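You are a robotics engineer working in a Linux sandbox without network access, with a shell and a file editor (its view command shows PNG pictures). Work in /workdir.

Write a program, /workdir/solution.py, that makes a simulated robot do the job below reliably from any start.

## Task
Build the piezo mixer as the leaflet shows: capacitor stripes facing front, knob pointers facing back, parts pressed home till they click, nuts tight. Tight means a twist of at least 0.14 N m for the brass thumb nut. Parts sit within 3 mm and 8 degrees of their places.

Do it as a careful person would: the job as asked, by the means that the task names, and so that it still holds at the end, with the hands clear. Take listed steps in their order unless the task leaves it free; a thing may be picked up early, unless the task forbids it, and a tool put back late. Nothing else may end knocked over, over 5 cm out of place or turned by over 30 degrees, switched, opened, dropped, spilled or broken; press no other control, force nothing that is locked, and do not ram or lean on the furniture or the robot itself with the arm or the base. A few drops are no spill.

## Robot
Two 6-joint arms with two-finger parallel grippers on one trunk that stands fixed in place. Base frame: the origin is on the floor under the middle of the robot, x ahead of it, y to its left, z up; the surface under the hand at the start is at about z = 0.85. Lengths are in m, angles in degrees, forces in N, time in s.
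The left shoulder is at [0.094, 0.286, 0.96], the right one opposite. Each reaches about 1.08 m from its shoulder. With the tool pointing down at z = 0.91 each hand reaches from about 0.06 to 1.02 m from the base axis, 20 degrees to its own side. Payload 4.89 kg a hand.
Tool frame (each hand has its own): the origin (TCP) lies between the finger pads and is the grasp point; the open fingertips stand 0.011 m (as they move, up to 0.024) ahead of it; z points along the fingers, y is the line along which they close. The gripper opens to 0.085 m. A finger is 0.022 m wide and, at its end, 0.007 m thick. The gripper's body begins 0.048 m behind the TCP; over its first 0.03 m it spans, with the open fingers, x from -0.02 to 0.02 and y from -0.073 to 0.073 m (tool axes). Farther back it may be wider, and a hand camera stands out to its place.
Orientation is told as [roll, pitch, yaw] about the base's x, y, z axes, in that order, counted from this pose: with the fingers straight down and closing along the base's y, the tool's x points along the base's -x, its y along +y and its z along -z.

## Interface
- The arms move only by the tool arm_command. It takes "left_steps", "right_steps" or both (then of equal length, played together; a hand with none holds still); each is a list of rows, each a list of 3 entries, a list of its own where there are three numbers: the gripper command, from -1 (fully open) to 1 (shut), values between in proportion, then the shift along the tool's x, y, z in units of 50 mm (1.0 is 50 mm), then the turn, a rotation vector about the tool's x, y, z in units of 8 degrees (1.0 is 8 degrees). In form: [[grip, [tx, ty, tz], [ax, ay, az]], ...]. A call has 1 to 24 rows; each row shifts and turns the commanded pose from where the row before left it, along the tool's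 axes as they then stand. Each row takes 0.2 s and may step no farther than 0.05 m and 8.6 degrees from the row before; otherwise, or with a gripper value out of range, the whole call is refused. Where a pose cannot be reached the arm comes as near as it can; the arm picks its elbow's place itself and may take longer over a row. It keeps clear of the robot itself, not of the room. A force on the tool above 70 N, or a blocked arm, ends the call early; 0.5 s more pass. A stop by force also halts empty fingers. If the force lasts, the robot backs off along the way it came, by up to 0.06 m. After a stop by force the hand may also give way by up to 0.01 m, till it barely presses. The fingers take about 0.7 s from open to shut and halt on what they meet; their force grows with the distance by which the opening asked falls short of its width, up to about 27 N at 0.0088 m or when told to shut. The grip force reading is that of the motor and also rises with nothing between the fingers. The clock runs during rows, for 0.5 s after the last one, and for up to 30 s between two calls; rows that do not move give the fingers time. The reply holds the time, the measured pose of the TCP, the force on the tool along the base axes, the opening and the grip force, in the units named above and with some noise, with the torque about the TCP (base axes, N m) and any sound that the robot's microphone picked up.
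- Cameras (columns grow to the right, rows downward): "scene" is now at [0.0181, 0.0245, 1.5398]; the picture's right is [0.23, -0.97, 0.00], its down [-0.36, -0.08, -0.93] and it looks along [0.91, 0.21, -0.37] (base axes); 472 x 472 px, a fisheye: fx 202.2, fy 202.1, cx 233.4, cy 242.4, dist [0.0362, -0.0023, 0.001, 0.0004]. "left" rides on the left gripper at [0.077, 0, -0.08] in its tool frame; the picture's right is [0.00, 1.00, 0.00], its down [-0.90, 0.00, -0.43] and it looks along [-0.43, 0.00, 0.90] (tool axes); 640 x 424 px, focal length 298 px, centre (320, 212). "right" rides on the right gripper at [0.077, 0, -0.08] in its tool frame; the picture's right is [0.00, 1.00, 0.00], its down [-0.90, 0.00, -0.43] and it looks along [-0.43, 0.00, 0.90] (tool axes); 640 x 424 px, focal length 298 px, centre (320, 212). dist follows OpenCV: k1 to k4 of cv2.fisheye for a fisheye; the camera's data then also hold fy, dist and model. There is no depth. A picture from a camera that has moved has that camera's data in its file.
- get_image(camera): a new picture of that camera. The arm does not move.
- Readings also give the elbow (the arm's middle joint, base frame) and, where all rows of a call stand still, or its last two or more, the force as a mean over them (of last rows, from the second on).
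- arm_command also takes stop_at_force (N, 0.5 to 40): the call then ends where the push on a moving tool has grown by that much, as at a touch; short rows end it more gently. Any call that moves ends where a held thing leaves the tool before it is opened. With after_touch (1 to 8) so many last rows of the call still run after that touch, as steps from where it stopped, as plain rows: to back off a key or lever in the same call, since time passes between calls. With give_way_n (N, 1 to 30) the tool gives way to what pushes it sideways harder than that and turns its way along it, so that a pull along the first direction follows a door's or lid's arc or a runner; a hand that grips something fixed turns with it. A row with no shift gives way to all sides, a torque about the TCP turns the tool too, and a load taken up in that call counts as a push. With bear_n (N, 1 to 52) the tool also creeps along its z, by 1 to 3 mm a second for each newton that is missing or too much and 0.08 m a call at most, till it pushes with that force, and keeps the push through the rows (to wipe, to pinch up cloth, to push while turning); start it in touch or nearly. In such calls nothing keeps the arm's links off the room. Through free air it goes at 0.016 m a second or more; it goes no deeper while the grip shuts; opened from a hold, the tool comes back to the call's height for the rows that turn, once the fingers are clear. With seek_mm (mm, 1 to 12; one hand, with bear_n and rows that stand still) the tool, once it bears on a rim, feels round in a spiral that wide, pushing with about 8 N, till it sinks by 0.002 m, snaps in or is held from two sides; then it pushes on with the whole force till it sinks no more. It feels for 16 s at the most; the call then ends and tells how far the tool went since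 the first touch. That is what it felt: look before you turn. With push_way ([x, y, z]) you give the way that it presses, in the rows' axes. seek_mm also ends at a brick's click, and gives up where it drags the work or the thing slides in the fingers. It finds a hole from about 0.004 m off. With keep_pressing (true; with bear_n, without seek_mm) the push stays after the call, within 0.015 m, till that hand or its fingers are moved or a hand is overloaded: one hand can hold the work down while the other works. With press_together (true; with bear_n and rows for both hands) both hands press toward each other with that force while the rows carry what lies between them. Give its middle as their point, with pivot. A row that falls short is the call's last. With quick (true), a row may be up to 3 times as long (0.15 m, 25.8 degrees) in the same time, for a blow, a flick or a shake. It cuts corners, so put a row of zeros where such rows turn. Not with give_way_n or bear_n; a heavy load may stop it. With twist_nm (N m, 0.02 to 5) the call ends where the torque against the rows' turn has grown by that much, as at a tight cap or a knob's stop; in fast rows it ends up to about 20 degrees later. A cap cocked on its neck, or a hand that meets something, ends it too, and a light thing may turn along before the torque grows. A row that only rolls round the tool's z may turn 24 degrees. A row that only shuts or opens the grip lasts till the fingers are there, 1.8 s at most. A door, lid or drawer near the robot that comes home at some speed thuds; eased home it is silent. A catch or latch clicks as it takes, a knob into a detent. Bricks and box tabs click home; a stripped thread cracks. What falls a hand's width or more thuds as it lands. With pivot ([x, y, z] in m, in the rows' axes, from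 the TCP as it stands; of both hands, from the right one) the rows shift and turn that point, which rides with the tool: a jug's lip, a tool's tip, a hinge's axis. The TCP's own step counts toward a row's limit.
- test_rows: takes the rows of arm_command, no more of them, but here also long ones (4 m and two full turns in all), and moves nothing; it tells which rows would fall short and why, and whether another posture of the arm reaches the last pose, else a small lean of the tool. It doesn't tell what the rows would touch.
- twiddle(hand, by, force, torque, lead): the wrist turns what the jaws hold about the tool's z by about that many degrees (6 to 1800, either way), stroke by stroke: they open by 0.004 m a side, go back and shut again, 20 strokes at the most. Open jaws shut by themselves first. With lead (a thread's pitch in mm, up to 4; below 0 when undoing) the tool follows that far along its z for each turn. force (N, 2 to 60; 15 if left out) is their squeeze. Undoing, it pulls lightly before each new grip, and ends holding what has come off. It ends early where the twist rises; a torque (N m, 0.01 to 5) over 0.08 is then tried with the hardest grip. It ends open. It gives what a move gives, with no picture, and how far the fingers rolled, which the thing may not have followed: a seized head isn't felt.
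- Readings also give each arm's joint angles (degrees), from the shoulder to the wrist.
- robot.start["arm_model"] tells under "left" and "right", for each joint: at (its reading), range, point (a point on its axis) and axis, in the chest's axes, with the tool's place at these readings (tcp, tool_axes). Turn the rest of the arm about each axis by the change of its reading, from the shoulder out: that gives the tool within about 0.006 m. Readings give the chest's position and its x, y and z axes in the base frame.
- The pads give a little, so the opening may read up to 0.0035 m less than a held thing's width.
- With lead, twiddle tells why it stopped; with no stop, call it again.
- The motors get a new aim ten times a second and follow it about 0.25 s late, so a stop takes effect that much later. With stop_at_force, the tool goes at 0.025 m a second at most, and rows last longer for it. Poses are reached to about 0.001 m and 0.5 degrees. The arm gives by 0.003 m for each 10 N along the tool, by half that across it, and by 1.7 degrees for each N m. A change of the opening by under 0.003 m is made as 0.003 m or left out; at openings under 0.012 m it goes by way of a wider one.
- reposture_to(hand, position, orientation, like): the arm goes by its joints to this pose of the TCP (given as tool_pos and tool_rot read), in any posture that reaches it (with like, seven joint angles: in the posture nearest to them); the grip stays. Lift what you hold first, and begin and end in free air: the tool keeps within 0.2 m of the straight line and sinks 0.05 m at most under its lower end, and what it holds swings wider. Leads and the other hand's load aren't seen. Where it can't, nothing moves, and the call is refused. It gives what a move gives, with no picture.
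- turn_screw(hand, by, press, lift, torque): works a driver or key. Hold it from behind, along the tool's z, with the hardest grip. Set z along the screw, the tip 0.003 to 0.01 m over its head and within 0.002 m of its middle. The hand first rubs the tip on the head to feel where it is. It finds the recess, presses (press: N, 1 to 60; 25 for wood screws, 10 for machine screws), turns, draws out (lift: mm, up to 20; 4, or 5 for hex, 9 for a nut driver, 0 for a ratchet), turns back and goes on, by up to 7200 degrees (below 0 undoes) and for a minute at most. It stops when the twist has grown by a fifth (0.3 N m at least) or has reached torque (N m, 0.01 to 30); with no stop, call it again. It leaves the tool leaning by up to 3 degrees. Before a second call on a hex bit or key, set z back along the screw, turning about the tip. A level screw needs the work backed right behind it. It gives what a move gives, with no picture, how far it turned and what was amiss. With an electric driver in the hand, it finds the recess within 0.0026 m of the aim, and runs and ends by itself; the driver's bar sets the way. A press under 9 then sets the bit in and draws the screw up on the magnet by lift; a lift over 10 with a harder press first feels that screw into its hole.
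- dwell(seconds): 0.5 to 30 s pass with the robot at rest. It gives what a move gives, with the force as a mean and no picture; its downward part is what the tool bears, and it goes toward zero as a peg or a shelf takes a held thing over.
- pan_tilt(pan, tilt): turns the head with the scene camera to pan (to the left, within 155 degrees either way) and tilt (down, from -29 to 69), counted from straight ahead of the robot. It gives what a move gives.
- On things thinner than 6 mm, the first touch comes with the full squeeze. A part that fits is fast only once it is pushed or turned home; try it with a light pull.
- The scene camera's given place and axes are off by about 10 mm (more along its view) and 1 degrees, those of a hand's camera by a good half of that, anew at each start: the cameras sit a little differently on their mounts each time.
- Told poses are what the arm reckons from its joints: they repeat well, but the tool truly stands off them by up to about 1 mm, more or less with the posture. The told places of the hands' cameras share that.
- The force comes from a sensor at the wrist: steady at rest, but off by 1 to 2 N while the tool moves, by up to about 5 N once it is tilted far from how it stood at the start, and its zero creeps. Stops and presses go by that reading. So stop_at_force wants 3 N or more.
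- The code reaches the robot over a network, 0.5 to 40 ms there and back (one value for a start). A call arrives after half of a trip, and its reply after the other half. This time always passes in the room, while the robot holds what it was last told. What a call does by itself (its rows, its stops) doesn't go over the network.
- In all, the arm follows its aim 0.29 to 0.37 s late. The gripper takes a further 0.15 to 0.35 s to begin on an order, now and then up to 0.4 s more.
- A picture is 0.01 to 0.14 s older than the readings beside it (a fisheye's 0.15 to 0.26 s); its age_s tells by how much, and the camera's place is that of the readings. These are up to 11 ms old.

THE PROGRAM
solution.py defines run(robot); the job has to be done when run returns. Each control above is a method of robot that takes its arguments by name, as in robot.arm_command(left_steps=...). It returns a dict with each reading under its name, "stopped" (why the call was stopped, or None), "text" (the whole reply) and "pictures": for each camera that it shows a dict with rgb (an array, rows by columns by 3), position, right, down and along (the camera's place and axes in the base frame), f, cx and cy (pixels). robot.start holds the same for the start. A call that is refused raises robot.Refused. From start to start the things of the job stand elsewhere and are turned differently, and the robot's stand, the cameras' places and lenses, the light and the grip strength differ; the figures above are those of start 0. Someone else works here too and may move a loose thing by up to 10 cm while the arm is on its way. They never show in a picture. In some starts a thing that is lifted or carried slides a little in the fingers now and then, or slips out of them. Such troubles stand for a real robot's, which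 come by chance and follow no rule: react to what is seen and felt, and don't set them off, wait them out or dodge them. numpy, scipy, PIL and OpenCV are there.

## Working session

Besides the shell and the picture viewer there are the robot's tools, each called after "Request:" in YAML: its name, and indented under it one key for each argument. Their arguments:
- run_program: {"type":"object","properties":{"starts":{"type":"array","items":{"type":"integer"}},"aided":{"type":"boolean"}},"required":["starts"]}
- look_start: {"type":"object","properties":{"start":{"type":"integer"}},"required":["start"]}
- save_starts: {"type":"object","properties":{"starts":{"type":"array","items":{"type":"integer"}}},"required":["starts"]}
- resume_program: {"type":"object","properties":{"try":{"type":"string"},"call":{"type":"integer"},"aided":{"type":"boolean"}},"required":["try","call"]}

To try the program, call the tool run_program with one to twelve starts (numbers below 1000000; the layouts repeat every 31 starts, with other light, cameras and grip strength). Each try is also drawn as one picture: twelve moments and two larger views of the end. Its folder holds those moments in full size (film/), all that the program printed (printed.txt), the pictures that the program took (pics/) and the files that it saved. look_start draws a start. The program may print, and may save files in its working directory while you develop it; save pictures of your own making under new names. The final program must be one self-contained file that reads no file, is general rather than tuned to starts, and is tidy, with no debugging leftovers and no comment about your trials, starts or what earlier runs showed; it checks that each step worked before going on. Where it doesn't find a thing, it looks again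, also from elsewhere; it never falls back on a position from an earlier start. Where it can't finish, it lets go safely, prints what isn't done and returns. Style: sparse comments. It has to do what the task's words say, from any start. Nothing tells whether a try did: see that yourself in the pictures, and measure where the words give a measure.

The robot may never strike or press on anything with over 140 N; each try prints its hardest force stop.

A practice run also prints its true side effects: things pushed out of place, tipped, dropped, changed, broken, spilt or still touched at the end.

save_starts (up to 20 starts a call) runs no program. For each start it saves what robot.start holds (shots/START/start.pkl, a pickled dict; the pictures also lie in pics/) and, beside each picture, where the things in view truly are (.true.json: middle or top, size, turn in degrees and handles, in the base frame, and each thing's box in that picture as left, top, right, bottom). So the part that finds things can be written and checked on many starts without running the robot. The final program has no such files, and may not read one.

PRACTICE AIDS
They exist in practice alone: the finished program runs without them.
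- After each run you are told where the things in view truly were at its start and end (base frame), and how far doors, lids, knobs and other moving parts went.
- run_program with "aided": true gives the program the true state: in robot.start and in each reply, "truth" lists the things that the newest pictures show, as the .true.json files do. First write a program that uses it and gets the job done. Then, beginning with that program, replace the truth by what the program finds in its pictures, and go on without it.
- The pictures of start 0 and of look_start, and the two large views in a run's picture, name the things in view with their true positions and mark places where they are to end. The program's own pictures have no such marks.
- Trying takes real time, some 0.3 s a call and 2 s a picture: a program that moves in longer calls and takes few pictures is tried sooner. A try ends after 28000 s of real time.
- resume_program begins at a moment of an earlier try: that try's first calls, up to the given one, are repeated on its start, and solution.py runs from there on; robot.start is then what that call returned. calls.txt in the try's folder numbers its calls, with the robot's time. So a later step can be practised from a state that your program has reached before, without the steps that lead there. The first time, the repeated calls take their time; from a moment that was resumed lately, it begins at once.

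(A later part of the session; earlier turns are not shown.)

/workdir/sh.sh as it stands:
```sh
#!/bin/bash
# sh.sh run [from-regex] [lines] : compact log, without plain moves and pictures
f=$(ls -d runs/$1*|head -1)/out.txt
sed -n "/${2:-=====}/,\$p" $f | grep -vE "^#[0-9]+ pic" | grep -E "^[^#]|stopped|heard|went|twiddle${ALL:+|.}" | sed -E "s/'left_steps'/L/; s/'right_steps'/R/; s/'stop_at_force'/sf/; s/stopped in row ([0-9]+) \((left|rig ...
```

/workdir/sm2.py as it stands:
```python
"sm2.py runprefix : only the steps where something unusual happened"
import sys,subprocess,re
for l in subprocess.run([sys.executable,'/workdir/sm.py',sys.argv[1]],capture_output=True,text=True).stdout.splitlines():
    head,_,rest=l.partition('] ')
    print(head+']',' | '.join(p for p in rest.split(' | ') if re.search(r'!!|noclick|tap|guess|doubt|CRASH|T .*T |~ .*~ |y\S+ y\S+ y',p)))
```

Request:
run_program:
  starts: [76,74,63,85,89,90,66,70,72,79]
  aided: true

```text
start 76: the program ran to its end; ended at 1396 s after 718 calls; force stops 0; side effects: none; picture: runs/022_start76/film.png
truly, at the start (base frame, m): mixer chassis middle [0.77, 0.175, 0.887], turned -90.0 degrees; mixer panel middle [0.94, 0.161, 0.872], turned -91.0 degrees; block battery middle [0.918, 0.343, 0.859], turned -11.0 degrees; purple capacitor middle [0.769, 0.468, 0.873], turned -90.0 degrees; purple capacitor middle [0.767, 0.317, 0.861], turned -86.0 degrees; orange output module middle [0.662, 0.515, 0.862], turned 108.0 degrees; red channel card middle [0.725, 0.402, 0.856], turned -1.0 degrees; yellow channel card middle [0.643, 0.242, 0.856], turned 73.0 degrees; green channel card middle [0.673, 0.353, 0.856], turned 24.0 degrees; blue channel card middle [1.026,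 0.455, 0.856], turned -19.0 degrees; brass thumb nut middle [0.685, 0.003, 0.855], turned -81.0 degrees; brass thumb nut middle [0.662, -0.046, 0.855], turned 173.0 degrees; brass thumb nut middle [0.781, -0.002, 0.855], turned -83.0 degrees; brass thumb nut middle [0.726, -0.064, 0.855], turned -108.0 degrees; red level knob middle [0.846, -0.119, 0.858], turned -54.0 degrees; yellow level knob middle [0.901, -0.02, 0.858], turned -180.0 degrees
truly, at the end (base frame, m): mixer chassis middle [0.769, 0.173, 0.887], turned -90.0 degrees; mixer panel middle [0.769, 0.172, 0.92], turned -90.0 degrees; brass thumb nut middle [0.706, 0.056, 0.917], turned 30.0 degrees; brass thumb nut middle [0.707, 0.29, 0.917], turned -32.0 degrees; brass thumb nut middle [0.83, 0.056, 0.917], turned 40.0 degrees; red level knob middle [0.723, 0.253, 0.921], turned -91.0 degrees; yellow level knob middle [0.723, 0.217, 0.921], turned -90.0 degrees; green level knob middle [0.723, 0.181, 0.921], turned -93.0 degrees; blue level knob middle [0.723, 0.145, 0.921], turned -93.0 degrees; large black knob middle [0.733, 0.099, 0.921], turned -91.0 degrees
truly, parts that move: bottom left small parts cabinet drawer slides from 0 (shut) to 125 (open) mm: 0 at the start, 0 to 0 on the way, 0 at the end
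real 3026 cpu 125 from 06:05:34

start 74: the program ran to its end; ended at 1292 s after 683 calls; force stops 0; side effects: none; picture: runs/022_start74/film.png
truly, at the start (base frame, m): mixer chassis middle [0.77, 0.175, 0.887], turned -90.0 degrees; mixer panel middle [0.944, 0.194, 0.872], turned -90.0 degrees; block battery middle [0.888, 0.559, 0.859], turned -152.0 degrees; purple capacitor middle [0.793, 0.485, 0.873], turned -89.0 degrees; purple capacitor middle [0.795, 0.389, 0.873], turned -89.0 degrees; yellow channel card middle [0.784, 0.354, 0.861], turned -93.0 degrees; green channel card middle [0.633, 0.374, 0.856], turned -93.0 degrees; blue channel card middle [0.61, 0.158, 0.856], turned -91.0 degrees; brass thumb nut middle [0.701, -0.045, 0.855], turned -56.0 degrees; brass thumb nut middle [0.675, -0.103, 0.855], turned -94.0 degrees; brass thumb nut middle [0.744, -0.051, 0.855], turned -66.0 degrees; brass thumb nut middle [0.676, 0.01, 0.855], turned -15.0 degrees; red level knob middle [0.805, 0.004, 0.858], turned -79.0 degrees; yellow level knob middle [0.93, -0.009, 0.858], turned -136.0 degrees; green level knob middle [0.849, 0.015, 0.858], turned -57.0 degrees; blue level knob middle [0.876, -0.138, 0.858], turned -41.0 degrees
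truly, at the end (base frame, m): mixer chassis middle [0.767, 0.175, 0.887], turned -90.0 degrees; mixer panel middle [0.768, 0.175, 0.92], turned -90.0 degrees; brass thumb nut middle [0.705, 0.292, 0.917], turned 106.0 degrees; brass thumb nut middle [0.829, 0.292, 0.917], turned -159.0 degrees; red level knob middle [0.721, 0.255, 0.921], turned -90.0 degrees
truly, parts that move: middle left small parts cabinet drawer slides from 0 (shut) to 125 (open) mm: 0 at the start, 0 to 0 on the way, 0 at the end; bottom left small parts cabinet drawer slides from 0 (shut) to 125 (open) mm: 0 at the start, 0 to 0 on the way, 0 at the end; bottom middle small parts cabinet drawer slides from 0 (shut) to 125 (open) mm: 0 at the start, 0 to 0 on the way, 0 at the end; middle middle small parts cabinet drawer slides from 0 (shut) to 125 (open) mm: 0 at the start, 0 to 0 on the way, 0 at the end
real 2924 cpu 130 from 06:04:56

start 63: the program ran to its end; ended at 1314 s after 670 calls; force stops 0; side effects: none; picture: runs/022_start63/film.png
truly, at the start (base frame, m): mixer chassis middle [0.545, 0.287, 0.887], turned 24.0 degrees; mixer panel middle [0.787, 0.331, 0.872], turned -91.0 degrees; block battery middle [0.864, 0.571, 0.859], turned 175.0 degrees; purple capacitor middle [0.619, 0.618, 0.873], turned -90.0 degrees; purple capacitor middle [0.619, 0.522, 0.873], turned -90.0 degrees; orange output module middle [0.548, 0.546, 0.862], turned 5.0 degrees; red channel card middle [0.587, 0.67, 0.856], turned -66.0 degrees; yellow channel card middle [0.764, 0.51, 0.856], turned -24.0 degrees; green channel card middle [0.677, 0.684, 0.856], turned -149.0 degrees; blue channel card middle [0.786, 0.667, 0.856], turned -40.0 degrees; brass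 thumb nut middle [0.58, 0.124, 0.855], turned -72.0 degrees; brass thumb nut middle [0.478, 0.111, 0.855], turned -77.0 degrees; brass thumb nut middle [0.654, 0.131, 0.855], turned -139.0 degrees; brass thumb nut middle [0.593, 0.076, 0.855], turned -68.0 degrees; red level knob middle [0.66, 0.077, 0.858], turned 23.0 degrees; yellow level knob middle [0.814, 0.122, 0.858], turned -141.0 degrees
truly, at the end (base frame, m): mixer chassis middle [0.545, 0.288, 0.887], turned 24.0 degrees; mixer panel middle [0.546, 0.288, 0.92], turned 24.0 degrees; brass thumb nut middle [0.678, 0.279, 0.917], turned 101.0 degrees; brass thumb nut middle [0.464, 0.183, 0.917], turned 22.0 degrees; red level knob middle [0.491, 0.213, 0.921], turned 23.0 degrees; yellow level knob middle [0.524, 0.228, 0.921], turned 23.0 degrees; green level knob middle [0.557, 0.242, 0.921], turned 22.0 degrees; blue level knob middle [0.59, 0.257, 0.921], turned 23.0 degrees; large black knob middle [0.628, 0.285, 0.921], turned 26.0 degrees; sponge middle [0.6, -0.28, 0.866]; battery tester middle [0.61, -0.42, 0.861], turned -90.0 degrees; grey scrap tray middle [0.725, -0.39, 0.862], turned -90.0 degrees
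truly, parts that move: middle left small parts cabinet drawer slides from 0 (shut) to 125 (open) mm: 0 at the start, 0 to 0 on the way, 0 at the end; bottom left small parts cabinet drawer slides from 0 (shut) to 125 (open) mm: 0 at the start, 0 to 0 on the way, 0 at the end; top left small parts cabinet drawer slides from 0 (shut) to 125 (open) mm: 0 at the start, 0 to 0 on the way, 0 at the end; bottom middle small parts cabinet drawer slides from 0 (shut) to 125 (open) mm: 0 at the start, 0 to 0 on the way, 0 at the end; middle middle small parts cabinet drawer slides from 0 (shut) to 125 (open) mm: 0 at the start, 0 to 0 on the way, 0 at the end
real 2897 cpu 107 from 06:06:08

start 85: the program ran to its end; ended at 1415 s after 753 calls; force stops 0; side effects: none; picture: runs/022_start85/film.png
truly, at the start (base frame, m): mixer chassis middle [0.661, 0.198, 0.887], turned 180.0 degrees; mixer panel middle [0.909, 0.264, 0.872], turned 95.0 degrees; block battery middle [0.975, 0.452, 0.859], turned -45.0 degrees; purple capacitor middle [0.765, 0.51, 0.873], turned -90.0 degrees; orange output module middle [1.001, 0.533, 0.862], turned 45.0 degrees; red channel card middle [0.781, 0.36, 0.856], turned 179.0 degrees; yellow channel card middle [0.889, 0.577, 0.856], turned 163.0 degrees; green channel card middle [0.576, 0.428, 0.856], turned 61.0 degrees; blue channel card middle [0.947, 0.616, 0.856], turned 100.0 degrees; brass thumb nut middle [0.666, 0.084, 0.855], turned -164.0 degrees; brass thumb nut middle [0.616, 0.038, 0.855], turned -115.0 degrees; brass thumb nut middle [0.763, 0.088, 0.855], turned -114.0 degrees; brass thumb nut middle [0.686, 0.01, 0.855], turned -106.0 degrees; red level knob middle [0.727, 0.023, 0.858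], turned -44.0 degrees; yellow level knob middle [0.969, 0.075, 0.858], turned 118.0 degrees; green level knob middle [0.821, 0.028, 0.858], turned -64.0 degrees
truly, at the end (base frame, m): mixer chassis middle [0.659, 0.199, 0.887], turned 179.0 degrees; mixer panel middle [0.659, 0.2, 0.92], turned 179.0 degrees; brass thumb nut middle [0.541, 0.139, 0.917], turned 49.0 degrees; brass thumb nut middle [0.775, 0.136, 0.917], turned -84.0 degrees; brass thumb nut middle [0.543, 0.263, 0.917], turned 0.0 degrees; yellow level knob middle [0.704, 0.245, 0.921], turned -179.0 degrees; green level knob middle [0.668, 0.245, 0.921], turned 178.0 degrees; blue level knob middle [0.632, 0.246, 0.921], turned 180.0 degrees; large black knob middle [0.586, 0.236, 0.921], turned 179.0 degrees
real 2938 cpu 120 from 06:06:03

start 89: the program ran to its end; ended at 1267 s after 670 calls; force stops 0; side effects: none; picture: runs/022_start89/film.png
truly, at the start (base frame, m): mixer chassis middle [0.46, 0.186, 0.887], turned -103.0 degrees; mixer panel middle [0.748, 0.175, 0.872], turned -90.0 degrees; block battery middle [0.483, 0.409, 0.859], turned 164.0 degrees; purple capacitor middle [0.65, 0.47, 0.873], turned -112.0 degrees; purple capacitor middle [0.614, 0.381, 0.873], turned -112.0 degrees; orange output module middle [0.621, 0.293, 0.862], turned -103.0 degrees; red channel card middle [0.568, 0.462, 0.856], turned -51.0 degrees; yellow channel card middle [0.631, 0.185, 0.856], turned -4.0 degrees; green channel card middle [0.712, 0.556, 0.856], turned -125.0 degrees; blue channel card middle [0.803, 0.501, 0.856], turned 96.0 degrees; brass thumb nut middle [0.502, 0.002, 0.855], turned -163.0 degrees; brass thumb nut middle [0.435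, -0.033, 0.855], turned -106.0 degrees; brass thumb nut middle [0.629, -0.005, 0.855], turned -2.0 degrees; brass thumb nut middle [0.561, -0.081, 0.855], turned -105.0 degrees; red level knob middle [0.6, 0.038, 0.858], turned -45.0 degrees; yellow level knob middle [0.608, -0.06, 0.858], turned 163.0 degrees
truly, at the end (base frame, m): mixer chassis middle [0.458, 0.187, 0.887], turned -103.0 degrees; mixer panel middle [0.458, 0.187, 0.92], turned -104.0 degrees; brass thumb nut middle [0.371, 0.087, 0.917], turned -156.0 degrees; brass thumb nut middle [0.491, 0.058, 0.917], turned 53.0 degrees; red level knob middle [0.432, 0.275, 0.921], turned -101.0 degrees; yellow level knob middle [0.423, 0.24, 0.921], turned -106.0 degrees; green level knob middle [0.415, 0.205, 0.921], turned -105.0 degrees; blue level knob middle [0.407, 0.17, 0.921], turned -104.0 degrees; large black knob middle [0.406, 0.123, 0.921], turned -103.0 degrees; sponge middle [0.55, -0.43, 0.866]; battery tester middle [0.56, -0.57, 0.861], turned -90.0 degrees; white battery cell middle [0.665, -0.358, 0.859], turned 0.0 degrees; purple battery cell middle [0.665, -0.328, 0.859], turned 0.0 degrees; blue parts tray middle [0.665, -0.34, 0.861], turned -90.0 degrees; green battery cell middle [0.665, -0.298, 0.859], turned 0.0 degrees; grey scrap tray middle [0.675, -0.54, 0.862], turned -90.0 degrees
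truly, parts that move: middle left small parts cabinet drawer slides from 0 (shut) to 125 (open) mm: 0 at the start, 0 to 0 on the way, 0 at the end; bottom left small parts cabinet drawer slides from 0 (shut) to 125 (open) mm: 0 at the start, 0 to 0 on the way, 0 at the end
real 2772 cpu 104 from 06:05:35

start 90: the program ran to its end; ended at 1370 s after 718 calls; force stops 0; side effects: none; picture: runs/022_start90/film.png
truly, at the start (base frame, m): mixer chassis middle [0.761, 0.174, 0.887], turned -88.0 degrees; mixer panel middle [0.948, 0.175, 0.872], turned -90.0 degrees; block battery middle [0.942, 0.524, 0.859], turned 57.0 degrees; purple capacitor middle [0.774, 0.459, 0.873], turned -93.0 degrees; purple capacitor middle [0.77, 0.363, 0.873], turned -93.0 degrees; red channel card middle [0.581, 0.23, 0.856], turned 37.0 degrees; yellow channel card middle [0.995, 0.36, 0.856], turned -171.0 degrees; green channel card middle [0.933, 0.376, 0.856], turned -113.0 degrees; blue channel card middle [0.58, 0.429, 0.856], turned 168.0 degrees; brass thumb nut middle [0.674, -0.026, 0.855], turned -104.0 degrees; brass thumb nut middle [0.646, -0.091, 0.855], turned -56.0 degrees; brass thumb nut middle [0.734, -0.015, 0.855], turned -61.0 degrees; brass thumb nut middle [0.817, -0.049, 0.855], turned -115.0 degrees; red level knob middle [0.917, -0.065, 0.858], turned -68.0 degrees; yellow level knob middle [0.926, -0.007, 0.858], turned -167.0 degrees; green level knob middle [0.827, 0.001, 0.858], turned -82.0 degrees
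truly, at the end (base frame, m): mixer chassis middle [0.76, 0.174, 0.887], turned -87.0 degrees; mixer panel middle [0.761, 0.173, 0.92], turned -87.0 degrees; brass thumb nut middle [0.693, 0.288, 0.917], turned 32.0 degrees; brass thumb nut middle [0.827, 0.059, 0.917], turned 104.0 degrees; brass thumb nut middle [0.704, 0.054, 0.917], turned 18.0 degrees; red level knob middle [0.711, 0.251, 0.921], turned -88.0 degrees; yellow level knob middle [0.712, 0.215, 0.921], turned -87.0 degrees; green level knob middle [0.714, 0.179, 0.921], turned -87.0 degrees; blue level knob middle [0.716, 0.143, 0.921], turned -86.0 degrees; large black knob middle [0.728, 0.098, 0.921], turned -87.0 degrees
truly, parts that move: bottom left small parts cabinet drawer slides from 0 (shut) to 125 (open) mm: 0 at the start, 0 to 0 on the way, 0 at the end; middle middle small parts cabinet drawer slides from 0 (shut) to 125 (open) mm: 0 at the start, 0 to 0 on the way, 0 at the end; bottom middle small parts cabinet drawer slides from 0 (shut) to 125 (open) mm: 0 at the start, 0 to 0 on the way, 0 at the end
real 2922 cpu 117 from 06:04:56

start 66: the program ran to its end; ended at 1357 s after 722 calls; force stops 0; side effects: none; picture: runs/022_start66/film.png
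truly, at the start (base frame, m): mixer chassis middle [0.634, 0.27, 0.887], turned -151.0 degrees; mixer panel middle [0.891, 0.269, 0.872], turned -87.0 degrees; block battery middle [0.885, 0.585, 0.859], turned 75.0 degrees; purple capacitor middle [0.719, 0.568, 0.873], turned -90.0 degrees; purple capacitor middle [0.719, 0.472, 0.873], turned -90.0 degrees; orange output module middle [0.551, 0.449, 0.862], turned 9.0 degrees; red channel card middle [0.622, 0.466, 0.856], turned -104.0 degrees; yellow channel card middle [0.888, 0.439, 0.856], turned -156.0 degrees; green channel card middle [0.954, 0.45, 0.856], turned 66.0 degrees; blue channel card middle [0.723, 0.636, 0.856], turned -149.0 degrees; brass thumb nut middle [0.647, 0.089, 0.855], turned -118.0 degrees; brass thumb nut middle [0.725, 0.027, 0.855], turned -79.0 degrees; brass thumb nut middle [0.764, 0.1, 0.855], turned -102.0 degrees; brass thumb nut middle [0.646, 0.017, 0.855], turned 171.0 degrees; red level knob middle [0.775, 0.022, 0.858], turned -61.0 degrees; yellow level knob middle [0.862, 0.072, 0.858], turned -65.0 degrees
truly, at the end (base frame, m): mixer chassis middle [0.634, 0.269, 0.887], turned -151.0 degrees; mixer panel middle [0.634, 0.27, 0.92], turned -151.0 degrees; brass thumb nut middle [0.766, 0.271, 0.917], turned 66.0 degrees; brass thumb nut middle [0.561, 0.159, 0.917], turned 123.0 degrees; brass thumb nut middle [0.502, 0.268, 0.917], turned 81.0 degrees; brass thumb nut middle [0.707, 0.38, 0.917], turned 32.0 degrees; red level knob middle [0.682, 0.348, 0.921], turned -150.0 degrees; yellow level knob middle [0.651, 0.331, 0.921], turned -150.0 degrees; green level knob middle [0.619, 0.314, 0.921], turned -149.0 degrees; blue level knob middle [0.587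, 0.296, 0.921], turned -153.0 degrees; large black knob middle [0.552, 0.266, 0.921], turned -151.0 degrees; sprung tester contact middle [0.69, -0.445, 0.868], slid to -0.0 (shut 0.0, open 0.003); sponge middle [0.7, -0.33, 0.866]; battery tester middle [0.71, -0.47, 0.861], turned -90.0 degrees
truly, parts that move: middle left small parts cabinet drawer slides from 0 (shut) to 125 (open) mm: 0 at the start, 0 to 0 on the way, 0 at the end; bottom left small parts cabinet drawer slides from 0 (shut) to 125 (open) mm: 0 at the start, 0 to 0 on the way, 0 at the end; sprung tester contact slides from 0 (shut) to 3 (open) mm: -0 at the start, -0 to -0 on the way, -0 at the end
real 2943 cpu 119 from 06:05:32

start 70: the program ran to its end; ended at 1417 s after 759 calls; force stops 0; side effects: none; picture: runs/022_start70/film.png
truly, at the start (base frame, m): mixer chassis middle [0.72, 0.275, 0.887], turned -90.0 degrees; mixer panel middle [0.898, 0.275, 0.872], turned -90.0 degrees; block battery middle [0.858, 0.452, 0.859], turned -92.0 degrees; purple capacitor middle [0.719, 0.568, 0.873], turned -90.0 degrees; purple capacitor middle [0.719, 0.472, 0.873], turned -90.0 degrees; orange output module middle [0.851, 0.638, 0.862], turned -32.0 degrees; red channel card middle [0.583, 0.61, 0.856], turned 10.0 degrees; yellow channel card middle [0.543, 0.515, 0.856], turned -15.0 degrees; green channel card middle [0.568, 0.4, 0.856], turned -164.0 degrees; blue channel card middle [0.576, 0.288, 0.856], turned 62.0 degrees; brass thumb nut middle [0.638, 0.09, 0.855], turned -77.0 degrees; brass thumb nut middle [0.654, 0.048, 0.855], turned 125.0 degrees; brass thumb nut middle [0.77, 0.084, 0.855], turned -107.0 degrees; brass thumb nut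 middle [0.624, -0.005, 0.855], turned -77.0 degrees; red level knob middle [0.774, 0.019, 0.858], turned -30.0 degrees; yellow level knob middle [0.873, 0.092, 0.858], turned -176.0 degrees
truly, at the end (base frame, m): mixer chassis middle [0.717, 0.274, 0.887], turned -90.0 degrees; mixer panel middle [0.718, 0.273, 0.92], turned -90.0 degrees; brass thumb nut middle [0.656, 0.156, 0.917], turned 110.0 degrees; brass thumb nut middle [0.78, 0.157, 0.917], turned 161.0 degrees; yellow level knob middle [0.671, 0.317, 0.921], turned -91.0 degrees; green level knob middle [0.671, 0.281, 0.921], turned -90.0 degrees; blue level knob middle [0.671, 0.245, 0.921], turned -89.0 degrees; large black knob middle [0.682, 0.199, 0.921], turned -89.0 degrees; sponge middle [0.7, -0.33, 0.866]; battery tester middle [0.71, -0.47, 0.861], turned -90.0 degrees
truly, parts that move: middle left small parts cabinet drawer slides from 0 (shut) to 125 (open) mm: 0 at the start, 0 to 0 on the way, 0 at the end; top left small parts cabinet drawer slides from 0 (shut) to 125 (open) mm: 0 at the start, 0 to 0 on the way, 0 at the end; bottom left small parts cabinet drawer slides from 0 (shut) to 125 (open) mm: 0 at the start, 0 to 0 on the way, 0 at the end; bottom middle small parts cabinet drawer slides from 0 (shut) to 125 (open) mm: 0 at the start, 0 to 0 on the way, 0 at the end; middle middle small parts cabinet drawer slides from 0 (shut) to 125 (open) mm: 0 at the start, 0 to 0 on the way, 0 at the end
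real 3068 cpu 139 from 06:04:56

start 72: the program ran to its end; ended at 1297 s after 705 calls; force stops 0; side effects: none; picture: runs/022_start72/film.png
truly, at the start (base frame, m): mixer chassis middle [0.703, 0.183, 0.887], turned -130.0 degrees; mixer panel middle [0.945, 0.153, 0.872], turned -92.0 degrees; block battery middle [0.996, 0.341, 0.859], turned -69.0 degrees; purple capacitor middle [0.776, 0.476, 0.873], turned -90.0 degrees; purple capacitor middle [0.775, 0.38, 0.873], turned -90.0 degrees; orange output module middle [0.701, 0.382, 0.862], turned 136.0 degrees; red channel card middle [0.824, 0.544, 0.856], turned 128.0 degrees; yellow channel card middle [0.677, 0.504, 0.856], turned 110.0 degrees; green channel card middle [0.602, 0.381, 0.856], turned -96.0 degrees; blue channel card middle [0.963, 0.449, 0.856], turned 145.0 degrees; brass thumb nut middle [0.683, -0.039, 0.855], turned -121.0 degrees; brass thumb nut middle [0.736, -0.049, 0.855], turned -118.0 degrees; brass thumb nut middle [0.736, -0.004, 0.855], turned -17.0 degrees; brass thumb nut middle [0.803, -0.035, 0.855], turned -76.0 degrees; red level knob middle [0.882, -0.071, 0.858], turned -56.0 degrees; yellow level knob middle [0.898, -0.014, 0.858], turned -161.0 degrees
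truly, at the end (base frame, m): mixer chassis middle [0.701, 0.183, 0.887], turned -130.0 degrees; mixer panel middle [0.701, 0.183, 0.92], turned -130.0 degrees; brass thumb nut middle [0.824, 0.232, 0.917], turned 59.0 degrees; brass thumb nut middle [0.729, 0.312, 0.917], turned 52.0 degrees; brass thumb nut middle [0.672, 0.054, 0.917], turned 87.0 degrees; brass thumb nut middle [0.578, 0.134, 0.917], turned 124.0 degrees; red level knob middle [0.717, 0.274, 0.921], turned -131.0 degrees; yellow level knob middle [0.694, 0.246, 0.921], turned -131.0 degrees; green level knob middle [0.671, 0.219, 0.921], turned -129.0 degrees
truly, parts that move: middle left small parts cabinet drawer slides from 0 (shut) to 125 (open) mm: 0 at the start, 0 to 0 on the way, 0 at the end; bottom left small parts cabinet drawer slides from 0 (shut) to 125 (open) mm: 0 at the start, 0 to 0 on the way, 0 at the end; top left small parts cabinet drawer slides from 0 (shut) to 125 (open) mm: 0 at the start, 0 to 0 on the way, 0 at the end
real 2831 cpu 120 from 06:04:55

start 79: the program ran to its end; ended at 1389 s after 722 calls; force stops 0; side effects: none; picture: runs/022_start79/film.png
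truly, at the start (base frame, m): mixer chassis middle [0.626, 0.215, 0.887], turned 18.0 degrees; mixer panel middle [0.872, 0.157, 0.872], turned -89.0 degrees; block battery middle [0.788, 0.563, 0.859], turned 1.0 degrees; purple capacitor middle [0.728, 0.46, 0.873], turned -91.0 degrees; purple capacitor middle [0.727, 0.364, 0.873], turned -91.0 degrees; orange output module middle [0.942, 0.515, 0.862], turned -46.0 degrees; red channel card middle [0.898, 0.455, 0.856], turned 97.0 degrees; yellow channel card middle [0.811, 0.516, 0.856], turned -122.0 degrees; green channel card middle [0.873, 0.39, 0.856], turned 9.0 degrees; blue channel card middle [0.582, 0.39, 0.856], turned 96.0 degrees; brass thumb nut middle [0.618, 0.008, 0.855], turned -59.0 degrees; brass thumb nut middle [0.674, 0.037, 0.855], turned -84.0 degrees; brass thumb nut middle [0.702, -0.05, 0.855], turned -122.0 degrees; brass thumb nut middle [0.761, 0.016, 0.855], turned -72.0 degrees; red level knob middle [0.75, -0.065, 0.858], turned 178.0 degrees; yellow level knob middle [0.884, -0.004, 0.858], turned -151.0 degrees
truly, at the end (base frame, m): mixer chassis middle [0.625, 0.215, 0.887], turned 19.0 degrees; mixer panel middle [0.625, 0.215, 0.92], turned 19.0 degrees; brass thumb nut middle [0.756, 0.193, 0.917], turned 121.0 degrees; brass thumb nut middle [0.534, 0.119, 0.917], turned 80.0 degrees; brass thumb nut middle [0.716, 0.311, 0.917], turned 142.0 degrees; red level knob middle [0.564, 0.146, 0.921], turned 19.0 degrees; yellow level knob middle [0.598, 0.157, 0.921], turned 20.0 degrees; green level knob middle [0.632, 0.169, 0.921], turned 20.0 degrees; blue level knob middle [0.666, 0.18, 0.921], turned 21.0 degrees; large black knob middle [0.707, 0.204,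 0.921], turned 19.0 degrees; sponge middle [0.7, -0.43, 0.866]; sprung tester contact middle [0.69, -0.545, 0.868], slid to -0.0 (shut 0.0, open 0.003)
truly, parts that move: middle left small parts cabinet drawer slides from 0 (shut) to 125 (open) mm: 0 at the start, 0 to 0 on the way, 0 at the end; top left small parts cabinet drawer slides from 0 (shut) to 125 (open) mm: 0 at the start, 0 to 0 on the way, 0 at the end; bottom left small parts cabinet drawer slides from 0 (shut) to 125 (open) mm: 0 at the start, 0 to 0 on the way, 0 at the end; middle middle small parts cabinet drawer slides from 0 (shut) to 125 (open) mm: 0 at the start, 0 to 0 on the way, 0 at the end; bottom middle small parts cabinet drawer slides from 0 (shut) to 125 (open) mm: 0 at the start, 0 to 0 on the way, 0 at the end; sprung tester contact slides from 0 (shut) to 3 (open) mm: -0 at the start, -0 to -0 on the way, -0 at the end
real 2929 cpu 121 from 06:05:35
```

```bash
cd /workdir; python sm2.py 022 2>&1 | cut -c1-700
```

```text
63 [1314s] 
66 [1357s] mod: L0.2 !!#91 the module slipped out of the fingers!! R2.3 guess R0.0 slid slid T noclick tapT 93s
70 [1416s] cap: !!#59 there is no way to take the capacitor!! !!#64 there is no way to take the capacitor!! !!#69 there is no way to take the capacitor!! !!#74 there is no way to take the capacitor!! L2.2~ !!#88 there is no way to take the capacitor!! L1.9~ L0.8 slid T 114s | grec: L0.5~ !!#281 the green card slipped out of the fingers!! R0.7L6.6 T 98s
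72 [1298s] 
74 [1292s] cap: L2.8 T noclick slid tapF tapT 68s | yelc: L0.6~ guess L1.1~ guess guess R1.3L6.6 R0.5L6.5 R0.5L6.5 T 105s
76 [1396s] blak: R2.3 T noclick slid y8.7 tapT y9.8 y0.7
79 [1389s] redc: L1.7R5.1 L3.6~ L6.8~ L0.5R6.8 T 114s
85 [1415s] grec: L0.9R7.0 !!#197 the fingers didn't close on the green card as expected!! L0.5R7.0 !!#216 the green card slipped out of the fingers!! L0.5R7.0 T 103s | nut: L0.8 !!#398 the nut slipped out of the fingers!! L0.8 T !!#421 the nut slides over the thread, so it is upside down!! L0.8 T 189s | nut: R4.1~ R2.8~ L0.8 T 196s
89 [1267s] 
90 [1370s] bat: L3.2~ L1.1 slid !!#39 the battery slipped out of the fingers!! L1.1 slid T 104s | blak: R3.8~ L0.1 T noclick y-0.8 tapT y-0.9
```

```bash
cd /workdir && ls && wc -l src/*
```

```text
ba.py
build.py
dev.py
ed.py
ev.py
evall.sh
exp
fake.py
fitcol.py
fitpar.py
ins.py
ld.py
mkb.py
mont.py
mv.py
out.txt
pics
pt.py
pv.py
rec.py
runs
sh.sh
shots
show.sh
sm.py
sm2.py
solution.py
src
start0
tmp
tr.py
truth.py
   124 src/10_kin.py
    75 src/15_colour.py
   153 src/20_shape.py
   121 src/25_parts.py
   196 src/30_fit.py
   242 src/40_find.py
   217 src/45_bench.py
    93 src/50_room.py
   121 src/55_grasp.py
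   118 src/60_arm.py
    56 src/65_kinds.py
    92 src/70_route.py
   485 src/80_job.py
  2093 total
```

```bash
cd /workdir && W=170 bash sh.sh 022_start70 "===== capacitor" 90
```

```text
===== cap cpu 60
found cap [1096.2 457.7 865.9] [0 0 10] True 1.5 E[377.2 -14.3 -7.1] tilt 0/0 yaw -13.8
plan cap True [('left', (1.8), ([2.5, 0 , 28.8, -1.7, 0 , -9.8]))]
 track cap [-0.2 -0.8 0 0 0 -0.7] f0.80 l0.53 1703 E[-0.2 -1 -0.1] tilt 0/0 yaw -0.6
 track cap [-0.1 0.2 0 0 0 0.3] f0.77 l0.77 2854 E[-0.3 -0.7 -0.1] tilt 0/0 yaw -0.3
 held cap [-0.3 0 -0.1 0.1 0 -0.3] f0.71 l0.68 E[-0.8 -1 0 ] tilt 0/0 yaw 0.4
 alt [0.3 0 -0.6 0 0.4 0.3] 0.01
 held cap [0.1 0 0 0.1 0 -0.3] f0.74 l-0.02 E[-1.1 -0.4 0.2] tilt 0/0 yaw 1.3
 alt [0.3 0 -0.3 0.1 0.2 -0.4] 0.01
 track chassis [-0.1 0.4 0 0 0 0 ] f0.73 l1.40 80844 E[-0.5 -1.1 0 ] tilt 0/0 yaw -0.0
 held cap [0 0 0 0 0 -0.2] f0.73 l-0.66 E[-1 -0.5 -0.2] tilt 0/0 yaw 0.9
 alt [0.2 0 -0.4 0 -0.1 0 ] 0.01
 track chassis [0 0.2 0 0 0 0 ] f0.70 l1.28 131564 E[-0.4 -0.9 0 ] tilt 0/0 yaw 0.0
#54 t117.9 {L: 6, sf: 5} p[0.7718, 0.2638, 0.9098] F[0.2, 1.4, 1.0] w21.9 g31.3 STOP@5
 touched [0.2 -0.3 5.9 0 0 -0.1] E[-0.5 -1.2 -0.1] tilt 0/0 yaw 0.9
#55 t135.2 {L: 6, 'bear_n': 12, 'seek_mm': 2} p[0.7716, 0.2642, 0.9068] F[1.1, 0.3, 7.2] w21.9 g30.8 went: [0.0, 0.0, -0.0028]
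#56 t137.8 {L: 10, 'bear_n': 25.419999999999998} p[0.7716, 0.2641, 0.8996] F[-4.6, 1.7, 25.3] w24.0 g30.6 heard: snap
 pressed True [0 -0.1 -4.3 -0.1 -0.1 0.7] E[-0.6 -1 -4.3] tilt 0/0 yaw 0.7
 track chassis [0 -0.2 0 0 0 -0.1] f0.74 l1.41 93271 E[-0.4 -1.1 0 ] tilt 0/0 yaw -0.1
 seated cap [0.3 0.1 0.6 0 0 -0.3] f0.75 l-1.16 E[-0.3 -1.1 0.6] tilt 0/0 yaw -0.4
===== cap cpu 63
TROUBLE there is no way to take the cap
found cap [1077.3 469.6 865.9] [0 0 10] True 1.31 E[358.3 -2.4 -7.1] tilt 0/0 yaw 17.4
TROUBLE there is no way to take the cap
found cap [1103.6 476.5 865.9] [0 0 10] True 1.42 E[384.6 4.5 -7.1] tilt 0/0 yaw -11.3
TROUBLE there is no way to take the cap
found cap [1107.6 477.4 865.9] [0 0 10] True 1.48 E[388.6 5.4 -7.1] tilt 0/0 yaw -25.6
TROUBLE there is no way to take the cap
found cap [1051 518.4 866 ] [0 0 10] True 1.11 E[332 46.4 -7 ] tilt 0/0 yaw 66.4
plan cap False [('left', (2.2), ([-5.6, -5.4, 24.1, 3.6, 3.4, -8.7]))]
 track cap [3.3 -2 0 0 0 18.4] f0.24 l-1.57 2413 E[335.3 44.4 -7 ] tilt 0/0 yaw 84.8
 end f0.26 pins 1.91
 end f0.26 pins 1.92
found cap [1030 437.9 860.8] [3.3 -9.4 0 ] True 1.22 E[311 -34.1 -12.2] tilt 90/0 yaw -4.7
 end f0.32 pins 1.86
 end f0.30 pins 1.87
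found cap [980.3 315.1 864.9] [-0.8 -5.2 8.5] False 0.42 E[261.3 -156.9 -8.1] tilt 32/0 yaw -90.6
TROUBLE there is no way to take the cap
 end f0.22 pins 1.76
 end f0.31 pins 1.76
found cap [774 186.9 878.3] [7.2 -7 0 ] True 1.11 E[2 -80.1 -6.7] tilt 90/0 yaw 25.2
plan cap False [('left', (1.9), ([16.6, -16.3, 9.2, -7.2, 7 , 0 ]))]
 track cap [1.5 3.1 0 0 0 0.9] f0.19 l-1.96 1410 E[3.5 -76.8 -6.7] tilt 90/0 yaw 26.1
 end f0.34 pins 1.91
 end f0.45 pins 1.92
found cap [692.4 263.5 883.6] [4.7 -7.1 -5.3] False 1.37 E[-79.6 -3.5 -1.4] tilt 122/0 yaw -157.9
found cap [719.3 471.9 872.9] [0 0 10] True 1.46 E[0.3 -0.1 -0.1] tilt 0/0 yaw -1.9
plan cap True [('left', (0.8), ([0 , 0 , 27.3, 0 , 0 , -10 ]))]
 track cap [-0.2 -0.4 0 0 0 1.3] f0.83 l1.37 1893 E[0 -0.5 -0.1] tilt 0/0 yaw -0.6
 track cap [0 -0.2 0 0 0 0.7] f0.80 l1.30 3089 E[0.1 -0.7 -0.1] tilt 0/0 yaw 0.2
 held cap [0.1 0 0 0 0 -0.2] f0.80 l1.20 E[0 -0.3 -0.1] tilt 0/0 yaw 0.2
 alt [0.2 0 -0.1 0 0.3 -0.2] 0.01
 held cap [-0.4 0 -0.1 0 0 -0.1] f0.63 l-0.04 E[0.4 -0.5 -0.3] tilt 0/0 yaw -11.7
 alt [0.3 -0.1 -0.7 0 0.5 -10.8] 0.16
 SLID cap [0.3 -0.1 -0.7 0 0.5 -10.8] f0.78 l0.11 E[-0.2 -0.6 0.4] tilt 1/0 yaw -1.0
 track chassis [0.7 0.2 0 0 0 0 ] f0.74 l1.48 115529 E[0.3 -0.9 0 ] tilt 0/0 yaw -0.1
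 held cap [0 0 0 0 0 -1.4] f0.82 l0.71 E[-0.1 0 -0.4] tilt 0/1 yaw 0.3
 alt [-0.1 0 0.1 0 -0.2 -1.7] 0.00
 track chassis [-0.1 0.2 0 0 0 0 ] f0.66 l1.60 159465 E[0.2 -0.7 0 ] tilt 0/0 yaw -0.1
#118 t238.1 {L: 6, sf: 5} p[0.7723, 0.2241, 0.9094] F[-0.7, -0.4, -0.5] w21.6 g30.4 STOP@5
 touched [0.5 -0.1 6.8 0.1 -0.1 -0.1] E[-0.6 -1 -0.3] tilt 0/1 yaw 0.8
#119 t252.8 {L: 6, 'bear_n': 12, 'seek_mm': 2} p[0.7719, 0.2242, 0.9034] F[1.6, 0.3, -1.0] w21.6 g31.4 went: [-0.0008, 0.0001, -0.0057] heard: snap SANK
 pressed True [0.1 -0.1 0.8 0 -0.3 -0.7] E[0 -0.9 -0.2] tilt 0/1 yaw 0.2
 track chassis [-0.1 0.1 0 0 0 0 ] f0.73 l1.56 107246 E[0.1 -0.7 0 ] tilt 0/0 yaw -0.1
 seated cap [0.2 -0.2 0.4 0 0 -0.3] f0.75 l-0.77 E[0 -0.9 -0.6] tilt 0/1 yaw -0.4
===== module cpu 80
plan module False [('left', (2.8), ([0 , 9.1, 21 , 0 , -5.7, -8.2]))]
 track module [0.1 0.2 0 0 0 1 ] f0.92 l1.92 3167 E[-0.3 0.3 -0.5] tilt 0/0 yaw 0.1
 track module [0.3 0.2 0 0 0 -0.2] f0.85 l1.91 4024 E[0 0.5 -0.5] tilt 0/0 yaw -0.1
 held module [-0.3 -0.1 -0.1 0 0 0 ] f0.67 l1.85 E[-0.1 -0.2 -0.3] tilt 0/0 yaw -1.0
 alt [-0.9 0.1 0.9 0 -1.9 0 ] 0.14
 held module [-0.1 -0.1 0 0 0 0 ] f0.67 l1.86 E[0.8 0.3 0.1] tilt 0/1 yaw -1.2
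 alt [-0.6 0.1 1.2 0 -2 0 ] 0.16
 SLID module [-0.6 0.1 1.2 0 -2 0 ] f0.82 l1.88 E[1.7 0.4 -0.6] tilt 2/1 yaw -1.2
#136 t281.1 {L: 12, sf: 4} p[0.4309, 0.0297, 0.8788] F[-1.2, -2.8, 2.2] w27.9 g31.0 STOP@9
found module [438.3 29.4 861.5] [0 0 10] True 1.95 E[-0.7 -0.6 -0.5] tilt 0/0 yaw 0.1
plan module True [('left', (0.1), ([0 , 0 , 26.4, 0 , 0 , -10 ]))]
 track module [0.2 0.3 0 0 0 0.2] f0.92 l1.95 2043 E[-0.5 -0.3 -0.5] tilt 0/0 yaw 0.4
 track module [0.1 -0.3 0 0 0 -0.1] f0.93 l1.95 3526 E[-0.5 -0.6 -0.5] tilt 0/0 yaw 0.3
 held module [0 0 0 0 0 0] f0.72 l1.94 E[-0.5 0 -0.5] tilt 0/0 yaw -0.0
 alt [-0.4 0 0.5 0 -0.4 0 ] 0.04
 held module [0.1 -0.1 0.1 0 0 0 ] f0.80 l1.79 E[-0.2 -0.7 -0.7] tilt 0/0 yaw -0.0
 alt [-0.6 -0.1 0.9 0 -0.3 0 ] 0.06
 track chassis [-0.2 -0.2 0 0 0 0.1] f0.75 l1.54 102917 E[-0.2 -0.9 0 ] tilt 0/0 yaw 0.0
 held module [-0.1 0.1 0 0 0 0 ] f0.73 l1.86 E[-0.2 -0.3 -0.6] tilt 0/0 yaw -0.1
 alt [-0.7 0.1 0.6 0 -0.7 0 ] 0.06
 track chassis [0 0.4 0 0 0 0 ] f0.66 l1.50 139249 E[-0.1 -0.5 0 ] tilt 0/0 yaw -0.0
#157 t306.4 {L: 6, sf: 5} p[0.7319, 0.1924, 0.9083] F[0.1, 0.5, -0.8] w27.9 g31.1 STOP@5
 touched [0 -0.1 5.8 -0.1 -0.3 -0.1] E[-0.1 -0.7 -0.7] tilt 0/0 yaw -0.2
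#158 t322.5 {L: 6, 'bear_n': 25.256, 'seek_mm': 2} p[0.7334, 0.1919, 0.9026] F[1.4, 0.4, -0.4] w27.9 g31.2 went: [0.0015, -0.0005, -0.0057] heard: snap SANK
```

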